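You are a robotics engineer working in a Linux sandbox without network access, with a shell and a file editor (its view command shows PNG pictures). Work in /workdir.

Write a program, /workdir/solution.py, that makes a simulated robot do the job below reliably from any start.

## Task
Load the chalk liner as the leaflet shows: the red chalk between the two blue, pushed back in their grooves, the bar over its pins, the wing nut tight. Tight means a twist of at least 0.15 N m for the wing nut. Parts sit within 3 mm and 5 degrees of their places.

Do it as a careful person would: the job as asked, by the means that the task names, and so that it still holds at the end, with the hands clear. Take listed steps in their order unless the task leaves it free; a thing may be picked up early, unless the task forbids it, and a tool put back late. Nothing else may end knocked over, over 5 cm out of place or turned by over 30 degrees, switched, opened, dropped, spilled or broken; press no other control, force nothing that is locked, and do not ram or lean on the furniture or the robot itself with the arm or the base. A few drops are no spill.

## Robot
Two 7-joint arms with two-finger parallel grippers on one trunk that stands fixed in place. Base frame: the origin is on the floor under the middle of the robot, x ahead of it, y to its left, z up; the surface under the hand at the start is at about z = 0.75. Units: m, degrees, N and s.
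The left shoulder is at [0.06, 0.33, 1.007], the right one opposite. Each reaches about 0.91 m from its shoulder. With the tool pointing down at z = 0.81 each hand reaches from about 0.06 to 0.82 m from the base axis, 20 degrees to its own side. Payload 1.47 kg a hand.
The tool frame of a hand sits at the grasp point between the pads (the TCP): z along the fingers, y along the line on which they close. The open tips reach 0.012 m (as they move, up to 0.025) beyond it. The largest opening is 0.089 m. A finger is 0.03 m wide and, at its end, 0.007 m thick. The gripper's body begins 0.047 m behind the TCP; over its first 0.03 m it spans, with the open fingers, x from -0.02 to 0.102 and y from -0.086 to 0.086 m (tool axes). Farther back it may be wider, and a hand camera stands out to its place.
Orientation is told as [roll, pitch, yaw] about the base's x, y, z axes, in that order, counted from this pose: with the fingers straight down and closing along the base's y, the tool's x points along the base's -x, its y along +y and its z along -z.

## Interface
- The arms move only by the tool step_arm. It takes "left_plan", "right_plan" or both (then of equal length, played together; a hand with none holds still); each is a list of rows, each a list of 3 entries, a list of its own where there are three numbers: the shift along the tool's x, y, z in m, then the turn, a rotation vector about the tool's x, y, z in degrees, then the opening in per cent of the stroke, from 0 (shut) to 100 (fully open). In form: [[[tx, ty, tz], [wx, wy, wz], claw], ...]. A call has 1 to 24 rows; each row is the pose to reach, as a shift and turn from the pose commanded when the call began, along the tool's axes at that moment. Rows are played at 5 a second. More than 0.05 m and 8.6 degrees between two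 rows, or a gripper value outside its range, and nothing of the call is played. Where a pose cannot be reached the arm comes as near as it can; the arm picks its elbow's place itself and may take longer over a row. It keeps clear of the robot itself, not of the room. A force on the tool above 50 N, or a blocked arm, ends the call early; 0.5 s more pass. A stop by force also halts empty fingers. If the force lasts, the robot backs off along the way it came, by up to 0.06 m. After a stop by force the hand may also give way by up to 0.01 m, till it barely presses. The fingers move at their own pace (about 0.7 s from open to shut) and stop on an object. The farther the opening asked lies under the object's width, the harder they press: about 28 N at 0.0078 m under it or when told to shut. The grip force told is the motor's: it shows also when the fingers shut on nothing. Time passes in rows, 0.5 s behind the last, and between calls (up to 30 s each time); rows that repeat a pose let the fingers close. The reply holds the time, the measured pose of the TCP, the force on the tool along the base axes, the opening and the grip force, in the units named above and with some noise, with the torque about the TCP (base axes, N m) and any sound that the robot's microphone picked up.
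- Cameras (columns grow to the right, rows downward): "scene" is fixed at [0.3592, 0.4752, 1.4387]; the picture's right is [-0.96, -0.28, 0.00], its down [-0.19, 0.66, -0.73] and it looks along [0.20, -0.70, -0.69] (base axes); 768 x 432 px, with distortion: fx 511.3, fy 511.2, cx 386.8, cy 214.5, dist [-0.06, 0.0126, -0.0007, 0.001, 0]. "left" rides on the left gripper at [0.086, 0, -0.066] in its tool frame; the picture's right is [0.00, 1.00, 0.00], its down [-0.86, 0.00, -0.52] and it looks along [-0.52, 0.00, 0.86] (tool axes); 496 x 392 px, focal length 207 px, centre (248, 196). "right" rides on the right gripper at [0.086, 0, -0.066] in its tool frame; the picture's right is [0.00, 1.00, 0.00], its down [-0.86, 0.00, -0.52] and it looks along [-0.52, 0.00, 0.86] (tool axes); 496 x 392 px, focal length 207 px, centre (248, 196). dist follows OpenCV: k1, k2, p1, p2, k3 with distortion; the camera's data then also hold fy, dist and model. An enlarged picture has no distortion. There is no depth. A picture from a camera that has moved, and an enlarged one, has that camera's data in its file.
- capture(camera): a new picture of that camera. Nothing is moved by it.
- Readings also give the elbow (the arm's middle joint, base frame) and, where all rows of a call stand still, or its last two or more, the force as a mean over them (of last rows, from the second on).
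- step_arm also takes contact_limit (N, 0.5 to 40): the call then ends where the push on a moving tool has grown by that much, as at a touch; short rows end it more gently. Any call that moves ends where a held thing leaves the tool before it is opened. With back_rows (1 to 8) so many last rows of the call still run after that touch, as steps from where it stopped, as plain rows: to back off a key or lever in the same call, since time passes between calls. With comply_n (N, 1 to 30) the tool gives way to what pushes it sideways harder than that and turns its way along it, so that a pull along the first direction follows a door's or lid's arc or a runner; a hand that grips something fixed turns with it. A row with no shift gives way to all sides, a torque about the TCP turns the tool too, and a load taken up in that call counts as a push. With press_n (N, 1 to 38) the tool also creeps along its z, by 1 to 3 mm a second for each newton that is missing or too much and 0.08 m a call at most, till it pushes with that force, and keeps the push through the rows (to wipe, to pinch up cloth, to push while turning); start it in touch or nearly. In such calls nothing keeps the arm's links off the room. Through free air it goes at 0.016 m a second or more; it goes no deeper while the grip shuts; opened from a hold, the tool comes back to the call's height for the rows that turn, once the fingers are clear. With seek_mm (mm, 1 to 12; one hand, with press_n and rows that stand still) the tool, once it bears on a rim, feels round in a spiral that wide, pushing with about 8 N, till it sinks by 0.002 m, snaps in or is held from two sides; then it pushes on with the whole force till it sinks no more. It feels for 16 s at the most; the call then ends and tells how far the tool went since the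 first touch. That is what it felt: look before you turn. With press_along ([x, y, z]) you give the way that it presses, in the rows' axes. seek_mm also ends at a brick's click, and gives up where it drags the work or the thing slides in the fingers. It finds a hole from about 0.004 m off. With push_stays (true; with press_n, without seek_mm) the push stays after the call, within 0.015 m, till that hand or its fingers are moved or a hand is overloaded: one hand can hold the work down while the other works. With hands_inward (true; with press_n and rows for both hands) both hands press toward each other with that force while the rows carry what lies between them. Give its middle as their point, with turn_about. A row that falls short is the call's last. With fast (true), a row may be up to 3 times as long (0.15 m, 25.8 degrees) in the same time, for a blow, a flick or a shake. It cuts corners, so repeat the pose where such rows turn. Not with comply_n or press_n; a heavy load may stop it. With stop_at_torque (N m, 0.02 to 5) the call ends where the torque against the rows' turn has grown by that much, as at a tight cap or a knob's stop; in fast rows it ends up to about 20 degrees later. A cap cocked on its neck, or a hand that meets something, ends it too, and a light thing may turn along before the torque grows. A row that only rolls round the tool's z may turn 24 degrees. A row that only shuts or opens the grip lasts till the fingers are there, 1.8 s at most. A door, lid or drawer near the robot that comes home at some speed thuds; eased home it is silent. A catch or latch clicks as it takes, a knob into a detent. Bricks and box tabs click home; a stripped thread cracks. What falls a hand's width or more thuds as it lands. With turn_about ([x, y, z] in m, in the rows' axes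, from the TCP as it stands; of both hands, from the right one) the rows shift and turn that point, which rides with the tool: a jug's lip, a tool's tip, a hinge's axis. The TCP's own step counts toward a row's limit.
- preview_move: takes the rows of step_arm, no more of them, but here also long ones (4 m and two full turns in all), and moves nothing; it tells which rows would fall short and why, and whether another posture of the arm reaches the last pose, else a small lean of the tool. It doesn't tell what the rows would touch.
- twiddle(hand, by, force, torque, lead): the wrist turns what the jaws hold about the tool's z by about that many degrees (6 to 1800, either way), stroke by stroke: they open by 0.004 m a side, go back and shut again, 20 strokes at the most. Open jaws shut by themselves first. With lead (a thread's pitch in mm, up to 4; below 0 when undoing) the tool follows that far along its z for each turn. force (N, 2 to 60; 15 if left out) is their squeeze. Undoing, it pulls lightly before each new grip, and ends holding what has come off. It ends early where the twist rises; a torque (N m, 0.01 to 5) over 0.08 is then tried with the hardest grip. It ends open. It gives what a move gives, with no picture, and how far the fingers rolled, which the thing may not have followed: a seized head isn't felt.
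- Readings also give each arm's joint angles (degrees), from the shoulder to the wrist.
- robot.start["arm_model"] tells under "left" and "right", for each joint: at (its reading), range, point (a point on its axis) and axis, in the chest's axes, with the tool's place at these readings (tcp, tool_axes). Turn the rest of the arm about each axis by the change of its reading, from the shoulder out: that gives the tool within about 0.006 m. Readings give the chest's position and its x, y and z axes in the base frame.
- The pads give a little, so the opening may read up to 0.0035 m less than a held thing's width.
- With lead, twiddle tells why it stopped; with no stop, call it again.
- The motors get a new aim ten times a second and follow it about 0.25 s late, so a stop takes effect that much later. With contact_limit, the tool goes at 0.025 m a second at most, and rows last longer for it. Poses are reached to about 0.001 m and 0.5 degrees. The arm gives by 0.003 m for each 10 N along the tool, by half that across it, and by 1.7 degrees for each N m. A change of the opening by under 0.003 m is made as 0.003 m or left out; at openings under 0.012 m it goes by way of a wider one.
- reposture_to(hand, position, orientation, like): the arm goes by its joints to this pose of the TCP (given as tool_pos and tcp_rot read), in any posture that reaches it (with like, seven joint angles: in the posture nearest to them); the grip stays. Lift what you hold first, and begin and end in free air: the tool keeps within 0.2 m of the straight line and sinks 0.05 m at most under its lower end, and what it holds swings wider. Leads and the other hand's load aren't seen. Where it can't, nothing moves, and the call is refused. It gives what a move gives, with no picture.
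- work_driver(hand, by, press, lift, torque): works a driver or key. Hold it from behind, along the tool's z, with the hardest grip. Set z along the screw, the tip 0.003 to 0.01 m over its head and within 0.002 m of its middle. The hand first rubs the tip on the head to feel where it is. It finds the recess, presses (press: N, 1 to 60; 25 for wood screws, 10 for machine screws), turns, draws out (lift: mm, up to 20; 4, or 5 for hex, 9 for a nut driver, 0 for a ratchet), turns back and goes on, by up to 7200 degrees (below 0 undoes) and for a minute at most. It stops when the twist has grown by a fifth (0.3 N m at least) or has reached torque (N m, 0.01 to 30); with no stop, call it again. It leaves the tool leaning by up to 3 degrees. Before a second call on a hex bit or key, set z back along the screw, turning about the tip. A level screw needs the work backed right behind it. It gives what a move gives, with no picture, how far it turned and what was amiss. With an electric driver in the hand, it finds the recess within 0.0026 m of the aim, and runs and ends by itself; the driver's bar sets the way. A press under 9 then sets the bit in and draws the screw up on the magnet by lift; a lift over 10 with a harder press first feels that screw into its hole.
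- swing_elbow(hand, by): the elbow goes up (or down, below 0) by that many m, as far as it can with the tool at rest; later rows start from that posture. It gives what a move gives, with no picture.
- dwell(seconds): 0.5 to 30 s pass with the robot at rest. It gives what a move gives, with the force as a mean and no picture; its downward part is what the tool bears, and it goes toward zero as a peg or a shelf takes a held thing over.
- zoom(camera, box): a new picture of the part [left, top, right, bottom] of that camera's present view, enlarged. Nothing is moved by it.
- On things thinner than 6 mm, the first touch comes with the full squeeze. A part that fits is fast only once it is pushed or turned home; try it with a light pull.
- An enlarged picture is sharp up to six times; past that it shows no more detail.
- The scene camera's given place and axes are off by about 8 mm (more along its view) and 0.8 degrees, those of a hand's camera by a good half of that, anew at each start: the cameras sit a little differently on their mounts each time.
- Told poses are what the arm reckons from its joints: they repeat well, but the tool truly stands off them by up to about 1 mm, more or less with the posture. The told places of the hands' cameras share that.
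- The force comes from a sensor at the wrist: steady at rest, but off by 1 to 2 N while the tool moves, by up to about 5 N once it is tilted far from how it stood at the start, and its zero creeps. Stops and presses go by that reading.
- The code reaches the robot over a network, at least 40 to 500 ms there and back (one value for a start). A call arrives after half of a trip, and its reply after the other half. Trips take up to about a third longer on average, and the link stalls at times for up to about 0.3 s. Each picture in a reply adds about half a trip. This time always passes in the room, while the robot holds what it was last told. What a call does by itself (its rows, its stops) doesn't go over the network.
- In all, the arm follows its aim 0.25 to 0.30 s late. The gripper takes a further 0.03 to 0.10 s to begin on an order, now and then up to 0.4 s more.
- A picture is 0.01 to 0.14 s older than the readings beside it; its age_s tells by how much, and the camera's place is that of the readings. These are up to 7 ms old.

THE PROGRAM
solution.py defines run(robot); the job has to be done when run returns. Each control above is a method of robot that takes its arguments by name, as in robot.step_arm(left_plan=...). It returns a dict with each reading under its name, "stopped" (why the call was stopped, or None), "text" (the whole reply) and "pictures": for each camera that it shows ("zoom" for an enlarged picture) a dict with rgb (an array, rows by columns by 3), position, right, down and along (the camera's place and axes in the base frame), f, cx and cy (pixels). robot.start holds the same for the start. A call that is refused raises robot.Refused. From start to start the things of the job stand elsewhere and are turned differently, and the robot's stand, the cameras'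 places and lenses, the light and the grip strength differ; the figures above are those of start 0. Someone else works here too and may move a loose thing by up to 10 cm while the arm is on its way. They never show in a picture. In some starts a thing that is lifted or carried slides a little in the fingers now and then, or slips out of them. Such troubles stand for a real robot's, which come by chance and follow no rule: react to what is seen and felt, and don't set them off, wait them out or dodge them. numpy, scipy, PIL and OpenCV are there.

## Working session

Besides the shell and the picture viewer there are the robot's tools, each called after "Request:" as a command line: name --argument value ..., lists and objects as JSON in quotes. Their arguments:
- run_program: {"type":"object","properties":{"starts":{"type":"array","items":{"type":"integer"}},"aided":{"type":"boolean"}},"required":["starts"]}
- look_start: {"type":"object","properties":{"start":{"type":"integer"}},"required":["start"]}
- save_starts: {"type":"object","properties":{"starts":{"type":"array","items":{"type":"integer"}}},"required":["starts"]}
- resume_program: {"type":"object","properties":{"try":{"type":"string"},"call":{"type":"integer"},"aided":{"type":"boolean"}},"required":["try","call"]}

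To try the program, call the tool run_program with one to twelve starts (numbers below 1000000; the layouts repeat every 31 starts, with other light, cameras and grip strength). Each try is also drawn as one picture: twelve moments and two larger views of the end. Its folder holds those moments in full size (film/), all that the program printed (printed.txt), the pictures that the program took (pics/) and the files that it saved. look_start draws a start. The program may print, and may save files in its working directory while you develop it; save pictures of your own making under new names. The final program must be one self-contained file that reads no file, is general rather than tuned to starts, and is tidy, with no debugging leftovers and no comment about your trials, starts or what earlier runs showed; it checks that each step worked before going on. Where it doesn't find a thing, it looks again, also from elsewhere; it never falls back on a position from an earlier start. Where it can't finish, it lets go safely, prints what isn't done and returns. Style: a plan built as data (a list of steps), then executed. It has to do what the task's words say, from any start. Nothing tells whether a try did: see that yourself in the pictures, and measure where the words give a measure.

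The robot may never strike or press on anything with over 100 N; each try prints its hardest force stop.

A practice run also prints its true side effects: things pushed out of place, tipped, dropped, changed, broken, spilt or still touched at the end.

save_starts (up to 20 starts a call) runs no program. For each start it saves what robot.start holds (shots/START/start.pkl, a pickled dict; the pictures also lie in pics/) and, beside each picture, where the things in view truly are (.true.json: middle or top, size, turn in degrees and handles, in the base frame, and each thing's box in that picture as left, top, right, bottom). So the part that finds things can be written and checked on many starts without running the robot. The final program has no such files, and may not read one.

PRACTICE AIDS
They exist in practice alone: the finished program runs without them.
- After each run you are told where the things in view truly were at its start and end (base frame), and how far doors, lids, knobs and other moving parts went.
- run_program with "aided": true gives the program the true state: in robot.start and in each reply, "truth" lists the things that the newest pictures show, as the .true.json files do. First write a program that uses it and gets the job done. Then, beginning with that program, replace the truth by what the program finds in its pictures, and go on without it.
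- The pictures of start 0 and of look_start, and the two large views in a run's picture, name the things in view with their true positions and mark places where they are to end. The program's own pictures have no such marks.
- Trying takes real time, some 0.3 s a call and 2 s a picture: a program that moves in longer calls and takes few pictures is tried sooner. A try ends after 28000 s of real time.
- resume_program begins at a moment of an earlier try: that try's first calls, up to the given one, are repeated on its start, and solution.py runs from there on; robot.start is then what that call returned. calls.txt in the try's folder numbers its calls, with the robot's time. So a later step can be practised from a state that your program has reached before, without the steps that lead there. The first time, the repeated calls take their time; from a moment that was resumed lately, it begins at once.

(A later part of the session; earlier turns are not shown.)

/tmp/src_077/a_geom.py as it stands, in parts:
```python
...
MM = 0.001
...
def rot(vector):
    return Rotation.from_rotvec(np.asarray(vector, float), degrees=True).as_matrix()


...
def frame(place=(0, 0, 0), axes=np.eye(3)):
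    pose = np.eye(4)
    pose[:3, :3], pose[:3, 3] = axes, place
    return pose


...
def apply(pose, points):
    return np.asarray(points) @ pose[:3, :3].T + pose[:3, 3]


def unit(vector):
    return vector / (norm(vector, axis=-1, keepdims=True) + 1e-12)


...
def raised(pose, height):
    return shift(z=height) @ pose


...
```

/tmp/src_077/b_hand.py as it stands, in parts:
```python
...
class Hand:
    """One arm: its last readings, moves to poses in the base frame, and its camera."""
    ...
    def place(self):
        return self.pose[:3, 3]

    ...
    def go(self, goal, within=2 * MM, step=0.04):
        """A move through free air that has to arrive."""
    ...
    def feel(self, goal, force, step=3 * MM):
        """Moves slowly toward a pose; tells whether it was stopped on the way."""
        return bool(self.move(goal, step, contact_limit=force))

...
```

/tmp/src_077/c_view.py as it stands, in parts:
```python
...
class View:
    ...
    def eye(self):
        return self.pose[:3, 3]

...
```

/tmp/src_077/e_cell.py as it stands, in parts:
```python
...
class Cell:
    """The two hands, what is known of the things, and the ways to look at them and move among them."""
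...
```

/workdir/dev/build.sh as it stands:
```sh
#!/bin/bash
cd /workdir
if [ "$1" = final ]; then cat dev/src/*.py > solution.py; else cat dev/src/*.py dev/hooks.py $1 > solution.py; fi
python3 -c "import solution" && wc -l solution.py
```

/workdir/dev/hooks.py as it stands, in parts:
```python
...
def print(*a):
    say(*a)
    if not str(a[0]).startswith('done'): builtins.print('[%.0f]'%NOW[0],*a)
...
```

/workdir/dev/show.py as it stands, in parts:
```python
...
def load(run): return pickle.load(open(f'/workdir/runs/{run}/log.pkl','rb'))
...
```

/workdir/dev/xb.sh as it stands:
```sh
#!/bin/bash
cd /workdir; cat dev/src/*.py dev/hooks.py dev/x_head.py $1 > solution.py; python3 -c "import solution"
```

```bash
cd /workdir; head -12 runs/080_start80/printed.txt; cat > solution.py <<'E'
def run(robot):
    print(robot.start['text'])
    r=robot.dwell(seconds=0.5)
    print(r['text'])
E
```

```text
0 right [0.464 0.011 0.831] [-15.5, 40.7, 64.1, 110.9, -43.9, 57.3, -38.5] [0.273, -0.3399, 1.2139] [] [ 0.1 -0.1  0.1] None
1 right [0.542 0.06  0.83 ] [39.8, 47.5, 15.0, 73.7, -41.7, 77.8, 162.7] [0.244, -0.1588, 1.1669] [] [-0.1 -0.5 -0.1] None
2 right [0.539 0.094 0.869] [20.9, 42.4, 29.9, 77.8, -21.6, 65.5, 133.2] [0.267, -0.223, 1.193] [] [-0.4 -0.1 -0.2] None
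3 right [0.541 0.04  0.831] [22.7, 27.4, 18.3, 111.2, -46.3, 29.9, 161.2] [0.2191, -0.246, 1.2439] [] [-0.2 -0.5  0. ] None
4 right [ 0.454 -0.001  0.83 ] [54.9, 43.8, 10.9, 95.1, -61.7, 94.4, 149.0] [0.1899, -0.128, 1.183] [] [ 0.6 -0.9  0.7] None
0.81 right [ 0.455 -0.002  0.81 ] [55.0, 46.3, 10.4, 94.4, -62.0, 93.2, 150.5] [0.194, -0.1219, 1.172] [] [ 0.6 -1.1  0.3] None
0.799 right [ 0.454 -0.002  0.799] [55.1, 47.3, 10.3, 94.6, -62.4, 92.4, 151.3] [0.1951, -0.119, 1.1679] [] [ 0.4 -1.2  0.5] None
0.789 right [ 0.455 -0.002  0.79 ] [55.3, 48.8, 10.0, 93.6, -62.2, 92.3, 151.8] [0.1978, -0.116, 1.1609] [] [ 0.7 -0.8  0.6] None
0.783 right [ 0.455 -0.002  0.782] [54.1, 49.8, 11.5, 93.4, -63.5, 92.5, 152.5] [0.202, -0.1161, 1.157] [] [ 0.2 -1.2  0.5] None
0.779 right [ 0.455 -0.002  0.78 ] [54.2, 50.3, 11.4, 92.9, -63.2, 92.7, 152.7] [0.2028, -0.1139, 1.1549] [] [ 0.4 -1.1  0.7] None
0.776 right [ 0.455 -0.002  0.777] [54.2, 50.8, 11.3, 92.6, -63.2, 92.5, 152.9] [0.2029, -0.1131, 1.153] [] [ 0.2 -0.8  0.6] None
0.773 right [ 0.455 -0.002  0.774] [54.1, 50.9, 11.3, 92.9, -63.5, 92.1, 152.5] [0.204, -0.1129, 1.152] [] [ 0.  -0.7  2.7] None
```

Request:
resume_program --try "078_start80" --call 560 --aided true

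```text
start 80: the program ran to its end; ended at 779 s after 1 calls; force stops 0; side effects: none; picture: runs/081_start80/film.png
truly, at the start (base frame, m): blue chalk middle [0.626, -0.285, 0.775], turned -90.0 degrees; red chalk middle [0.581, -0.285, 0.775], turned -90.0 degrees; blue chalk middle [0.671, -0.285, 0.775], turned -90.0 degrees; clamp bar middle [0.62, 0.12, 0.774], turned 180.0 degrees; wing nut middle [0.7, 0.139, 0.768], turned -72.0 degrees; liner holder middle [0.625, -0.058, 0.781], turned 180.0 degrees; liner parts board middle [0.645, -0.08, 0.764], turned -90.0 degrees; stationery drawer middle [0.414, 0.0, 0.637], slid to 0.0 (shut 0.0, open 0.27); index card middle [0.71, 0.32, 0.751], turned -87.0 degrees
truly, at the end (base frame, m): blue chalk middle [0.589, -0.137, 0.778], turned 90.0 degrees; red chalk middle [0.624, -0.137, 0.778], turned 90.0 degrees; blue chalk middle [0.658, -0.137, 0.778], turned 90.0 degrees; clamp bar middle [0.624, -0.097, 0.787], turned 180.0 degrees; wing nut middle [0.462, -0.011, 0.759], turned -149.0 degrees; liner holder middle [0.624, -0.057, 0.781], turned 180.0 degrees; liner parts board middle [0.645, -0.08, 0.764], turned -90.0 degrees; liner leaflet middle [0.868, -0.078, 0.883], turned -89.0 degrees; stationery drawer middle [0.414, 0.0, 0.637], slid to 0.0 (shut 0.0, open 0.27); manila folder cover middle [0.776, -0.571, 0.759], turned to -0.0 degrees (shut 0.0, open 182.0); white-clipped folder cover middle [0.789, -0.558, 0.766], turned to -0.0 degrees (shut 0.0, open 182.0); navy folder cover middle [0.777, -0.598, 0.754], turned to -0.0 degrees (shut 0.0, open 182.0); navy folder middle [0.782, -0.585, 0.752], turned -97.0 degrees; index card middle [0.71, 0.32, 0.751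], turned -87.0 degrees; white-clipped folder middle [0.795, -0.545, 0.763], turned -98.0 degrees
truly, parts that move: stationery drawer slides from 0 (shut) to 270 (open) mm: 0 at the start, 0 to 0 on the way, 0 at the end; manila folder cover turns from 0 (shut) to 182 (open) degrees: -0 at the start, -0 to -0 on the way, -0 at the end; white-clipped folder cover turns from 0 (shut) to 182 (open) degrees: -0 at the start, -0 to -0 on the way, -0 at the end; navy folder cover turns from 0 (shut) to 182 (open) degrees: -0 at the start, -0 to -0 on the way, -0 at the end
time: 778.2
left_tool_pos: [0.6155, -0.0752, 0.8797]
left_tcp_rot: [0.4, 0.1, 100.1]
left_contact_force: [0.5, 0.0, -0.4]
left_moment: [-0.01, 0.08, -0.02]
left_width: 0.0888
left_gripper_force: 0.1
left_joint angles: [9.7, 67.5, 67.1, 51.4, -58.1, 87.7, -24.2]
left_elbow: [0.3261, 0.235, 1.1001]
right_tool_pos: [0.4504, -0.4999, 1.007]
right_tcp_rot: [0.0, 0.1, -90.1]
right_contact_force: [-0.4, -0.1, -0.1]
right_moment: [0.0, -0.04, 0.02]
right_width: 0.0883
right_gripper_force: 0.1
right_joint angles: [-111.9, 48.7, 112.3, 117.3, -44.0, 87.1, -77.2]
right_elbow: [0.0281, -0.5401, 1.215]
left joints allow a turn about the tool's z of: [150.0, -210.0]
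chest position: [0.0002, 0.0002, 1.0071]
chest axes: [[1.0, 0.0, 0.0], [0.0, 1.0, 0.0], [0.0, 0.0, 1.0]]
hardest press of base, trunk or arm so far: 92 N
stops so far: 3
time: 779.4
left_tool_pos: [0.6154, -0.0753, 0.8796]
left_tcp_rot: [0.4, 0.1, 100.0]
left_contact_force: [0.5, 0.0, -0.2]
left_mean force: [0.52, 0.03, -0.24]
left_moment: [0.0, 0.09, -0.02]
left_width: 0.0888
left_gripper_force: 0.1
left_joint angles: [9.7, 67.5, 67.1, 51.4, -58.1, 87.7, -24.2]
left_elbow: [0.3261, 0.235, 1.1001]
right_tool_pos: [0.4504, -0.4999, 1.0069]
right_tcp_rot: [0.0, 0.1, -90.1]
right_contact_force: [-0.3, -0.1, 0.0]
right_mean force: [-0.32, -0.05, -0.07]
right_moment: [0.0, -0.03, 0.02]
right_width: 0.0883
right_gripper_force: 0.0
right_joint angles: [-111.9, 48.7, 112.3, 117.3, -44.0, 87.1, -77.2]
right_elbow: [0.0281, -0.5401, 1.215]
chest position: [0.0002, 0.0002, 1.0071]
chest axes: [[1.0, 0.0, 0.0], [0.0, 1.0, 0.0], [0.0, 0.0, 1.0]]
hardest press of base, trunk or arm so far: 92 N
stops so far: 3
```

```bash
cd /workdir; cat > solution.py <<'E'
def run(robot):
    s=robot.start
    for k in s:
        if any(w in k for w in ('hardest','stops','angles','elbow','tool_pos','rot','time')): print(k,s[k])
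E
sed -n 1,60p runs/078_start80/calls.txt | tr '\n' ';'; awk 'NR>1{d=$2-p; if(d>6) printf "%s %.1f (%.1f); ", $1,$2,d} {p=$2}' runs/078_start80/calls.txt
```

```text
1 4.2 s step_arm;2 8.2 s step_arm;3 11.3 s reposture_to;4 14.4 s step_arm;5 18.4 s reposture_to;6 22.6 s step_arm;7 23.7 s step_arm;8 23.8 s capture;9 25.6 s step_arm;10 26.7 s step_arm;11 26.8 s capture;12 28.6 s step_arm;13 29.7 s step_arm;14 29.8 s capture;15 31.7 s step_arm;16 32.8 s step_arm;17 33.0 s capture;18 34.9 s step_arm;19 36.7 s step_arm;20 36.9 s capture;21 39.2 s step_arm;22 41.0 s step_arm;23 41.2 s capture;24 43.2 s step_arm;25 44.3 s step_arm;26 47.3 s step_arm;27 48.4 s step_arm;28 79.4 s step_arm;29 80.7 s step_arm;30 84.9 s step_arm;31 87.8 s reposture_to;32 91.6 s step_arm;33 93.5 s step_arm;34 93.6 s capture;35 95.4 s step_arm;36 96.5 s step_arm;37 96.6 s capture;38 98.5 s step_arm;39 99.6 s step_arm;40 99.8 s capture;41 101.5 s step_arm;42 102.6 s step_arm;43 102.7 s capture;44 104.0 s step_arm;45 105.1 s step_arm;46 105.3 s capture;47 107.2 s step_arm;48 108.3 s step_arm;49 108.4 s capture;50 110.5 s step_arm;51 111.5 s step_arm;52 114.7 s step_arm;53 115.8 s step_arm;54 117.5 s step_arm;55 118.9 s step_arm;56 119.1 s zoom;57 121.2 s step_arm;58 121.4 s zoom;59 123.3 s step_arm;60 124.2 s step_arm;28 79.4 (31.0); 212 305.5 (14.5); 271 385.6 (8.0); 384 537.5 (8.0); 386 546.5 (8.8); 429 596.7 (6.9); 566 788.0 (6.1); 611 839.8 (7.3); 646 877.7 (6.5); 733 976.7 (8.5); 781 1053.9 (11.9); 803 1087.1 (9.4); 
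```

Request:
resume_program --try "078_start80" --call 384 --aided true

```text
start 80: the program ran to its end; ended at 538 s after 0 calls; force stops 0; side effects: none; picture: runs/082_start80/film.png
truly, at the start (base frame, m): blue chalk middle [0.626, -0.285, 0.775], turned -90.0 degrees; red chalk middle [0.581, -0.285, 0.775], turned -90.0 degrees; blue chalk middle [0.671, -0.285, 0.775], turned -90.0 degrees; clamp bar middle [0.62, 0.12, 0.774], turned 180.0 degrees; wing nut middle [0.7, 0.139, 0.768], turned -72.0 degrees; liner holder middle [0.625, -0.058, 0.781], turned 180.0 degrees; liner parts board middle [0.645, -0.08, 0.764], turned -90.0 degrees; stationery drawer middle [0.414, 0.0, 0.637], slid to 0.0 (shut 0.0, open 0.27); index card middle [0.71, 0.32, 0.751], turned -87.0 degrees
truly, at the end (base frame, m): blue chalk middle [0.589, -0.137, 0.778], turned 90.0 degrees; red chalk middle [0.624, -0.137, 0.778], turned 90.0 degrees; blue chalk middle [0.658, -0.137, 0.778], turned 90.0 degrees; clamp bar middle [0.624, -0.097, 0.787], turned 180.0 degrees; wing nut middle [0.46, 0.004, 0.756], turned 30.0 degrees; liner holder middle [0.624, -0.057, 0.781], turned 180.0 degrees; liner parts board middle [0.645, -0.08, 0.764], turned -90.0 degrees; index card middle [0.71, 0.32, 0.751], turned -87.0 degrees; manila folder cover middle [0.776, -0.571, 0.759], turned to -0.0 degrees (shut 0.0, open 182.0); white-clipped folder cover middle [0.789, -0.558, 0.766], turned to -0.0 degrees (shut 0.0, open 182.0); navy folder cover middle [0.777, -0.598, 0.754], turned to -0.0 degrees (shut 0.0, open 182.0); liner leaflet middle [0.868, -0.078, 0.883], turned -89.0 degrees; navy folder middle [0.782, -0.585, 0.752], turned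 -97.0 degrees; white-clipped folder middle [0.795, -0.545, 0.763], turned -98.0 degrees
truly, parts that move: stationery drawer slides from 0 (shut) to 270 (open) mm: 0 at the start, 0 to 0 on the way, 0 at the end; manila folder cover turns from 0 (shut) to 182 (open) degrees: -0 at the start, -0 to -0 on the way, -0 at the end; white-clipped folder cover turns from 0 (shut) to 182 (open) degrees: -0 at the start, -0 to -0 on the way, -0 at the end; navy folder cover turns from 0 (shut) to 182 (open) degrees: -0 at the start, -0 to -0 on the way, -0 at the end
time 537.5
left_tool_pos [0.452, 0.0475, 0.8564]
left_tcp_rot [0.0, -0.1, 99.5]
left_joint angles [-35.6, 45.6, 81.9, 119.2, -51.6, 64.7, -9.1]
left_elbow [0.2651, 0.412, 1.2071]
right_tool_pos [0.449, -0.4985, 1.0071]
right_tcp_rot [-0.2, 0.2, -90.3]
right_joint angles [-109.4, 53.3, 113.1, 117.0, -47.3, 90.7, -74.1]
right_elbow [0.0321, -0.5561, 1.198]
hardest press of base, trunk or arm so far 92 N
stops so far 2
```

Request:
resume_program --try "078_start80" --call 54 --aided true

```text
start 80: the program ran to its end; ended at 118 s after 0 calls; force stops 0; side effects: none; picture: runs/083_start80/film.png
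truly, at the start (base frame, m): blue chalk middle [0.626, -0.285, 0.775], turned -90.0 degrees; red chalk middle [0.581, -0.285, 0.775], turned -90.0 degrees; blue chalk middle [0.671, -0.285, 0.775], turned -90.0 degrees; clamp bar middle [0.62, 0.12, 0.774], turned 180.0 degrees; wing nut middle [0.7, 0.139, 0.768], turned -72.0 degrees; liner holder middle [0.625, -0.058, 0.781], turned 180.0 degrees; liner parts board middle [0.645, -0.08, 0.764], turned -90.0 degrees; stationery drawer middle [0.414, 0.0, 0.637], slid to 0.0 (shut 0.0, open 0.27); index card middle [0.71, 0.32, 0.751], turned -87.0 degrees
truly, at the end (base frame, m): blue chalk middle [0.626, -0.285, 0.775], turned -90.0 degrees; red chalk middle [0.581, -0.285, 0.775], turned -90.0 degrees; blue chalk middle [0.671, -0.285, 0.775], turned -90.0 degrees; clamp bar middle [0.62, 0.12, 0.774], turned 180.0 degrees; wing nut middle [0.7, 0.139, 0.768], turned -72.0 degrees; liner holder middle [0.625, -0.058, 0.781], turned 180.0 degrees; liner parts board middle [0.645, -0.08, 0.764], turned -90.0 degrees; stationery drawer middle [0.414, 0.0, 0.637], slid to 0.0 (shut 0.0, open 0.27); liner leaflet middle [0.868, -0.078, 0.883], turned -89.0 degrees; index card middle [0.71, 0.32, 0.751], turned -87.0 degrees
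truly, parts that move: stationery drawer slides from 0 (shut) to 270 (open) mm: 0 at the start, 0 to 0 on the way, 0 at the end; manila folder cover turns from 0 (shut) to 182 (open) degrees: -0 at the start, -0 to -0 on the way, -0 at the end; white-clipped folder cover turns from 0 (shut) to 182 (open) degrees: -0 at the start, -0 to -0 on the way, -0 at the end; navy folder cover turns from 0 (shut) to 182 (open) degrees: -0 at the start, -0 to -0 on the way, -0 at the end
time 117.5
left_tool_pos [0.4502, 0.5002, 1.0074]
left_tcp_rot [-0.1, 0.0, 89.9]
left_joint angles [-111.9, 49.0, 112.4, 117.4, -44.3, 87.2, -77.2]
left_elbow [0.0281, 0.541, 1.2141]
right_tool_pos [0.4777, -0.0766, 0.8373]
right_tcp_rot [-0.2, 0.0, 120.9]
right_joint angles [-11.6, 18.8, 44.4, 122.5, -18.6, 45.2, 103.7]
right_elbow [0.1951, -0.3201, 1.272]
```

```bash
cd /workdir; sed -n '340,386p' runs/078_start80/calls.txt | tr '\n' ';'; python3 - <<'E'
import json,glob,os
calls=[l.split() for l in open('/workdir/runs/078_start80/calls.txt')]
pc=[c for c in calls if c[3] in('capture','zoom')]
fs=sorted([f for f in glob.glob('/workdir/runs/078_start80/pics/*.json') if not os.path.basename(f).startswith('000')],key=lambda f:int(os.path.basename(f).split('_')[0]))
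import numpy as np
print()
for c,f in zip(pc,fs):
    if int(c[0])<331:
        d=json.load(open(f)); z=0.857*np.array(d['along'])-0.515*np.array(d['down']); x=-0.515*np.array(d['along'])-0.857*np.array(d['down'])
        tcp=np.array(d['position'])-0.086*x+0.066*z
        if z[2]>-0.99 or tcp[2]<0.8: print(c[0],c[1],os.path.basename(f)[:-5],tcp.round(3),'z',z.round(2),'x',x.round(2))
E
```

```text
340 470.8 s zoom;341 472.8 s step_arm;342 473.7 s step_arm;343 474.5 s step_arm;344 476.2 s step_arm;345 476.4 s zoom;346 478.1 s step_arm;347 479.6 s step_arm;348 479.7 s zoom;349 481.1 s step_arm;350 483.2 s step_arm;351 484.0 s step_arm;352 484.2 s zoom;353 485.7 s step_arm;354 487.6 s step_arm;355 488.6 s step_arm;356 490.1 s step_arm;357 491.5 s step_arm;358 493.4 s step_arm;359 493.6 s zoom;360 499.2 s step_arm;361 500.1 s step_arm;362 500.3 s zoom;363 502.4 s step_arm;364 503.3 s step_arm;365 504.1 s step_arm;366 505.8 s step_arm;367 506.0 s zoom;368 507.3 s step_arm;369 508.8 s step_arm;370 508.9 s zoom;371 510.2 s step_arm;372 512.8 s step_arm;373 513.8 s step_arm;374 514.0 s zoom;375 515.5 s step_arm;376 516.8 s step_arm;377 517.9 s step_arm;378 519.4 s step_arm;379 521.0 s step_arm;380 522.1 s step_arm;381 525.4 s step_arm;382 529.4 s step_arm;383 529.5 s zoom;384 537.5 s step_arm;385 537.7 s zoom;386 546.5 s step_arm;
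65 129.1 080_zoom [ 0.67  -0.239  0.794] z [-0. -0. -1.] x [-0. -1.  0.]
87 155.0 105_zoom [ 0.673 -0.222  0.789] z [-0. -0. -1.] x [ 0.95 -0.32 -0.  ]
120 192.6 142_zoom [ 0.58  -0.24   0.794] z [ 0.    0.01 -1.  ] x [-0.   -1.   -0.01]
158 235.2 184_zoom [ 0.625 -0.24   0.794] z [-0.  0. -1.] x [-0. -1. -0.]
187 266.4 215_zoom [ 0.613 -0.212  0.789] z [-0.01  0.   -1.  ] x [ 1.   -0.03 -0.01]
222 320.1 253_zoom [0.619 0.121 0.792] z [-0. -0. -1.] x [-1. -0.  0.]
256 360.6 289_zoom [0.7   0.137 0.788] z [ 0.    0.01 -1.  ] x [ 0.33 -0.94 -0.01]
274 390.7 309_zoom [0.539 0.078 0.815] z [ 0.28 -0.   -0.96] x [ 0.  1. -0.]
278 395.5 313_zoom [0.54  0.079 0.786] z [ 0.27  0.   -0.96] x [-0.01  1.    0.  ]
281 399.2 316_zoom [0.539 0.079 0.801] z [ 0.27  0.   -0.96] x [-0.01  1.    0.  ]
286 407.6 322_zoom [ 0.464 -0.001  0.8  ] z [ 0.06 -0.92 -0.4 ] x [ 0.02 -0.39  0.92]
300 426.5 336_zoom [ 0.474 -0.01   0.786] z [ 0.01 -0.   -1.  ] x [-1.   -0.   -0.01]
```

```bash
cd /workdir; cat > dev/x22.py <<'E'
def P(p,z,x):
    z=unit(np.array(z,float)); x=np.array(x,float); x=unit(x-z*(x@z)); return frame(p,np.c_[x,np.cross(z,x),z])
S0=pickle.load(open('/workdir/shots/73/start.pkl','rb'))
def fk(side,q):
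    m=S0['arm_model'][side]; T=np.eye(4); out=[]
    for p,a,q0,qq in zip(m['point'],m['axis'],m['at'],q):
        out.append(apply(T,np.array(p))+(0,0,1.007)); T=T@frame(np.array(p),rot(np.array(a)*(qq-q0)))@frame(-np.array(p))
    return np.array(out)
def _run(robot):
    now=dict(robot.start)
    class R:
        start={**S0,**{k:v for k,v in now.items() if k not in ('pictures','arm_model')}}
        def __getattr__(self,n): return getattr(robot,n)
    cell=Cell(R())
    rd=Hand.read
    def read(self,reply):
        rd(self,reply); self.hp=[v for k,v in reply.items() if 'hardest' in k or 'stops so' in k]
    Hand.read=read
    def tell(h,n): builtins.print(n,h.place.round(3),h.joints,'wrist',fk(h.side,h.joints)[5].round(3),h.hp,h.force,h.stopped)
    h=cell.left; h.read(now); h.asked=h.opening-0.003; tell(h,'start')
    p=P((.464,-0.001,.8),(.06,-.92,-.4),(.02,-.39,.92))
    h.go(raised(h.pose,0.828-h.place[2]),8*MM,0.02); tell(h,'up')
    h.go(raised(p,0.028),8*MM,0.02); tell(h,'over')
    for z in (.81,.8,.794,.788,.783,.779):
        h.feel(raised(p,z-p[2,3]),4); tell(h,z)
        if h.hp or h.stopped: break
E
dev/xb.sh dev/x22.py; python3 - <<'E'
import sys; sys.path.insert(0,'/workdir')
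import solution as S
print(S.fk('left',[-24.7, 67.4, 35.1, 117.0, -95.8, -37.7, -2.1])[3:].round(3))
print(S.fk('right',[54.1, 50.9, 11.3, 92.9, -63.5, 92.1, 152.5])[3:].round(3))
E
```

```text
[[0.333 0.422 1.08 ]
 [0.44  0.256 0.79 ]
 [0.44  0.256 0.79 ]
 [0.447 0.139 0.827]]
[[ 0.204 -0.114  1.152]
 [ 0.302  0.137  0.926]
 [ 0.302  0.137  0.926]
 [ 0.372  0.108  0.829]]
```

Request:
resume_program --try "078_start80" --call 281 --aided true

```text
start 80: the program ran to its end; ended at 418 s after 9 calls; force stops 0; side effects: none; picture: runs/084_start80/film.png
truly, at the start (base frame, m): blue chalk middle [0.626, -0.285, 0.775], turned -90.0 degrees; red chalk middle [0.581, -0.285, 0.775], turned -90.0 degrees; blue chalk middle [0.671, -0.285, 0.775], turned -90.0 degrees; clamp bar middle [0.62, 0.12, 0.774], turned 180.0 degrees; wing nut middle [0.7, 0.139, 0.768], turned -72.0 degrees; liner holder middle [0.625, -0.058, 0.781], turned 180.0 degrees; liner parts board middle [0.645, -0.08, 0.764], turned -90.0 degrees; stationery drawer middle [0.414, 0.0, 0.637], slid to 0.0 (shut 0.0, open 0.27); index card middle [0.71, 0.32, 0.751], turned -87.0 degrees
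truly, at the end (base frame, m): blue chalk middle [0.638, -0.246, 0.767], turned -8.0 degrees; red chalk middle [0.583, -0.285, 0.775], turned -90.0 degrees; blue chalk middle [0.694, -0.199, 0.767], turned 3.0 degrees; clamp bar middle [0.626, -0.1, 0.795], turned 179.0 degrees; wing nut middle [0.7, 0.138, 0.768], turned -71.0 degrees; stationery drawer middle [0.414, 0.0, 0.637], slid to 0.0 (shut 0.0, open 0.27); liner holder middle [0.626, -0.058, 0.781], turned -180.0 degrees; liner parts board middle [0.646, -0.08, 0.764], turned -90.0 degrees; manila folder cover middle [0.776, -0.571, 0.759], turned to -0.0 degrees (shut 0.0, open 182.0); index card middle [0.71, 0.32, 0.751], turned -87.0 degrees; liner leaflet middle [0.868, -0.078, 0.883], turned -89.0 degrees; white-clipped folder cover middle [0.789, -0.558, 0.766], turned to -0.0 degrees (shut 0.0, open 182.0); navy folder cover middle [0.777, -0.598, 0.754], turned to -0.0 degrees (shut 0.0, open 182.0); navy folder middle [0.782, -0.585, 0.752], turned -97.0 degrees; white-clipped folder middle [0.795, -0.545, 0.763], turned -98.0 degrees
truly, parts that move: stationery drawer slides from 0 (shut) to 270 (open) mm: 0 at the start, 0 to 0 on the way, 0 at the end; white-clipped folder cover turns from 0 (shut) to 182 (open) degrees: -0 at the start, -0 to -0 on the way, -0 at the end; manila folder cover turns from 0 (shut) to 182 (open) degrees: -0 at the start, -0 to -0 on the way, -0 at the end; navy folder cover turns from 0 (shut) to 182 (open) degrees: -0 at the start, -0 to -0 on the way, -0 at the end
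start [0.539 0.078 0.8  ] [-7.2, 26.7, 36.8, 121.5, -48.8, 30.9, 157.3] wrist [0.442 0.146 1.029] [] [ 0.2 -0.2 -0.1] None
up [0.54  0.078 0.828] [-9.4, 23.2, 39.8, 121.6, -43.3, 33.3, 152.9] wrist [0.438 0.143 1.056] [] [ 0.3 -0.1  0. ] None
over [ 0.464 -0.001  0.828] [-58.6, 95.9, 69.6, 132.4, -73.3, 15.6, -38.2] wrist [0.401 0.246 0.871] [] [ 0.2 -0.1 -0.2] None
0.81 [ 0.464 -0.     0.81 ] [-58.5, 97.6, 67.5, 131.4, -74.4, 15.2, -39.6] wrist [0.399 0.246 0.854] [] [ 0.1 -0.1  0. ] None
0.8 [ 0.464 -0.001  0.8  ] [-57.9, 97.7, 66.6, 130.6, -74.7, 14.8, -40.0] wrist [0.4   0.245 0.847] [] [ 0.1 -0.2 -0.1] None
0.794 [ 0.464 -0.002  0.793] [-57.8, 98.7, 65.7, 130.2, -74.8, 14.3, -41.2] wrist [0.398 0.244 0.839] [] [ 0.2  0.  -0.1] None
0.788 [ 0.464 -0.     0.788] [-58.0, 99.2, 65.1, 129.9, -74.7, 14.2, -42.1] wrist [0.397 0.245 0.834] [] [ 0.1 -0.2  0. ] None
0.783 [ 0.464 -0.001  0.783] [-57.8, 99.8, 64.8, 129.4, -74.4, 14.6, -43.4] wrist [0.398 0.244 0.83 ] [] [ 0.1 -0.2 -0.2] None
0.779 [ 0.463 -0.002  0.779] [-57.5, 99.9, 64.1, 129.2, -74.9, 13.8, -42.9] wrist [0.396 0.243 0.826] [] [ 0.1 -0.4  0.1] None
```

```bash
cd /workdir; cat > dev/x23.py <<'E'
def P(p,z,x):
    z=unit(np.array(z,float)); x=np.array(x,float); x=unit(x-z*(x@z)); return frame(p,np.c_[x,np.cross(z,x),z])
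S0=pickle.load(open('/workdir/shots/73/start.pkl','rb'))
def fk(side,q):
    m=S0['arm_model'][side]; T=np.eye(4); out=[]
    for p,a,q0,qq in zip(m['point'],m['axis'],m['at'],q):
        out.append(apply(T,np.array(p))+(0,0,1.007)); T=T@frame(np.array(p),rot(np.array(a)*(qq-q0)))@frame(-np.array(p))
    return np.array(out)
def _run(robot):
    s=robot.start
    for k in s:
        if any(w in k for w in ('hardest','stops','left_joint','left_elbow','left_tool_pos','left_tcp','time','stopped')): builtins.print(k,s[k])
    builtins.print(fk('left',s['left_joint angles'])[3:].round(3))
E
grep -n "class Nut" -A62 dev/src/d_parts.py; sed -n 1,60p dev/src/a_geom.py
```

```text
181:class Nut(Part):
182-    """It stands on its foot, lies on the tops of its wings, or lies on its hub, rolled to some degree."""
183-    shape, symmetries, feet = NUT, (np.eye(4), turn(z=180)), np.array([(0, 0, 4.5 * MM)])
184-    ups = [Z, rot(X * -30)[:, 1], *(rot(Z * roll)[:, 1] for roll in (0, 16, -16, 24, -24))]
185-    pinch = Hold(np.array([0, 0, 13.5]) * MM, Y, 2.8 * MM, 2.8 * MM, (3.2,), 0, ((0, 1, 4, 1, 0, 1),))
186-    loosely = ((3, 1.5, 2, 3, 3, 3), (5, 1.5, 5, 17, 20, 10))
187-    tips = Hold(WING_TIP[2] * Z, X, 2 * WING_TIP[0], 7 * MM, (7, 5.2, 3.7), 1, loosely, (0,))
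188-    ends = Hold(NUT.middle, Z, NUT.high[2], 7 * MM, (5.4, 4.2), 1.5, loosely, (0, 5, -5), (0,))
189-    holds = [pinch, tips, ends]
190-
191-    def bottom(self, pose):
192-        """A wing's tip does not count: it may hang over an edge."""
193-        return apply(pose, NUT.points[np.abs(NUT.points[:, 0]) < 12 * MM])[:, 2].min()
194-
195-    def shown(self, views, pose, others):
196-        """Only the round hub counts: the flat wings may glare."""
197-        hub = apply(pose, box((-3.5, 0, 3.5), (-3.5, 0, 3.5), (2, 4.5, 7)) * MM)
198-        rgb = np.vstack([view.colours(hub, others) for view in views])
199-        return not len(rgb) or np.mean(self.colour(rgb) > 0.2) > 0.25
200-
201-    def guesses(self, views, level):
202-        rests = [turn(z=yaw) @ turn(*swing(up, Z))
203-                 for up in self.ups[:5] for yaw in range(0, 360 if up[1] else 180, 30)]
204-        for middle, _ in self.blobs(views, level, np.array([27, 15]) * MM):
205-            yield [self.put(frame(middle) @ rest @ frame(-NUT.middle), level) for rest in rests]
206-
207-    def tumbles(self, view, pose):
208-        """Those in which its silhouette best covers its colour; from afar all look alike."""
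209-        middle = apply(pose, NUT.middle)
210-        if view.detail(middle) < 1.5 / MM:
211-            return []
212-        centre, cell = view.project(middle), MM * view.f / norm(middle - view.eye)
213-        grid = np.stack(np.meshgrid(*[np.arange(-32, 33)] * 2), axis=-1)
214-        patch, found = 2 * self.colour(view.sample(view.rgb, centre + grid * cell)) - 1, []
215-        for axes in Rotation.from_quat(np.random.default_rng(0).normal(size=(3000, 4))).as_matrix():
216-            pose, silhouette = frame(middle, axes) @ frame(-NUT.middle), np.zeros((45, 45), np.float32)
217-            for corners in NUT.corners:
218-                outline = 16 * ((view.project(apply(pose, corners)) - centre) / cell + 22)
219-                cv2.fillConvexPoly(silhouette, cv2.convexHull(outline.astype(np.int32)), 1, shift=4)
220-            _, cover, _, at = cv2.minMaxLoc(cv2.matchTemplate(patch, silhouette, cv2.TM_CCORR))
221-            found.append((cover, frame(view.pose[:3, :2] @ (np.array(at) - 10) * MM) @ pose))
222-        return [pose for _, pose in sorted(found, key=lambda entry: -entry[0])[:24]]
223-
224-
225-class Holder(Part):
226-    shape, face = HOLDER, HOLDER_TOP
227-    feet = box((-40, 40), (-60, 0), (0,)) * MM
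228-    holds = [Hold(np.array([0, y, 8]) * MM, X, 25.5 * MM, 9 * MM, (5,), abs(y - 38) / 25, asides=(0,))
229-             for y in range(32, 81, 6)]
230-
231-    def guesses(self, views, level):
232-        for pose in self.outlines(views, level, (MAT_TOP, -BOARD_THICKNESS / 2), range(0, 360, 3)):
233-            yield [self.put(pose, level)]
"""Load the chalk liner: three chalks into their grooves, the bar over its pins, the wing nut tight.

The job is a list of steps (PLAN, at the end of this file).  Each step is a loop of look, act and
look again, so a part that was moved, slid in the fingers or fell is found anew and fetched.
Things are found by fitting the edges of their shapes to the hand cameras' pictures.
Units are metres, degrees and newtons; a pose is a 4 x 4 matrix in the base frame.
"""
from collections import Counter, namedtuple
from functools import lru_cache, partial
from itertools import cycle, islice, product

import cv2
import numpy as np
from numpy.linalg import inv, norm
from scipy.ndimage import gaussian_filter1d
from scipy.optimize import least_squares
from scipy.spatial import ConvexHull
from scipy.spatial.transform import Rotation

MM = 0.001
X, Y, Z = np.eye(3)
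LEVEL = X + Y       # times a vector: its level part


class Setback(Exception):
    """An action did not work out; the step it belongs to looks again and starts over."""


# ---------------------------------------------------------------------------------- poses

def rot(vector):
    return Rotation.from_rotvec(np.asarray(vector, float), degrees=True).as_matrix()


def rotvec(matrix):
    return Rotation.from_matrix(matrix[:3, :3]).as_rotvec(degrees=True)


def frame(place=(0, 0, 0), axes=np.eye(3)):
    pose = np.eye(4)
    pose[:3, :3], pose[:3, 3] = axes, place
    return pose


def shift(x=0.0, y=0.0, z=0.0):
    return frame((x, y, z))


def turn(x=0.0, y=0.0, z=0.0):
    return frame(axes=rot((x, y, z)))


def apply(pose, points):
    return np.asarray(points) @ pose[:3, :3].T + pose[:3, 3]


def unit(vector):
    return vector / (norm(vector, axis=-1, keepdims=True) + 1e-12)
```

```bash
cd /workdir; dev/build.sh final; md5sum solution.py runs/078_start80/solution.py
```

```text
2172 solution.py
a11b6280202a557dd00abed871c9f065  solution.py
a11b6280202a557dd00abed871c9f065  runs/078_start80/solution.py
```

Request:
save_starts --starts '[80]'

```text
shots/80: start.pkl, pics/000_scene.true.json, pics/000_right.true.json, pics/000_left.true.json
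```

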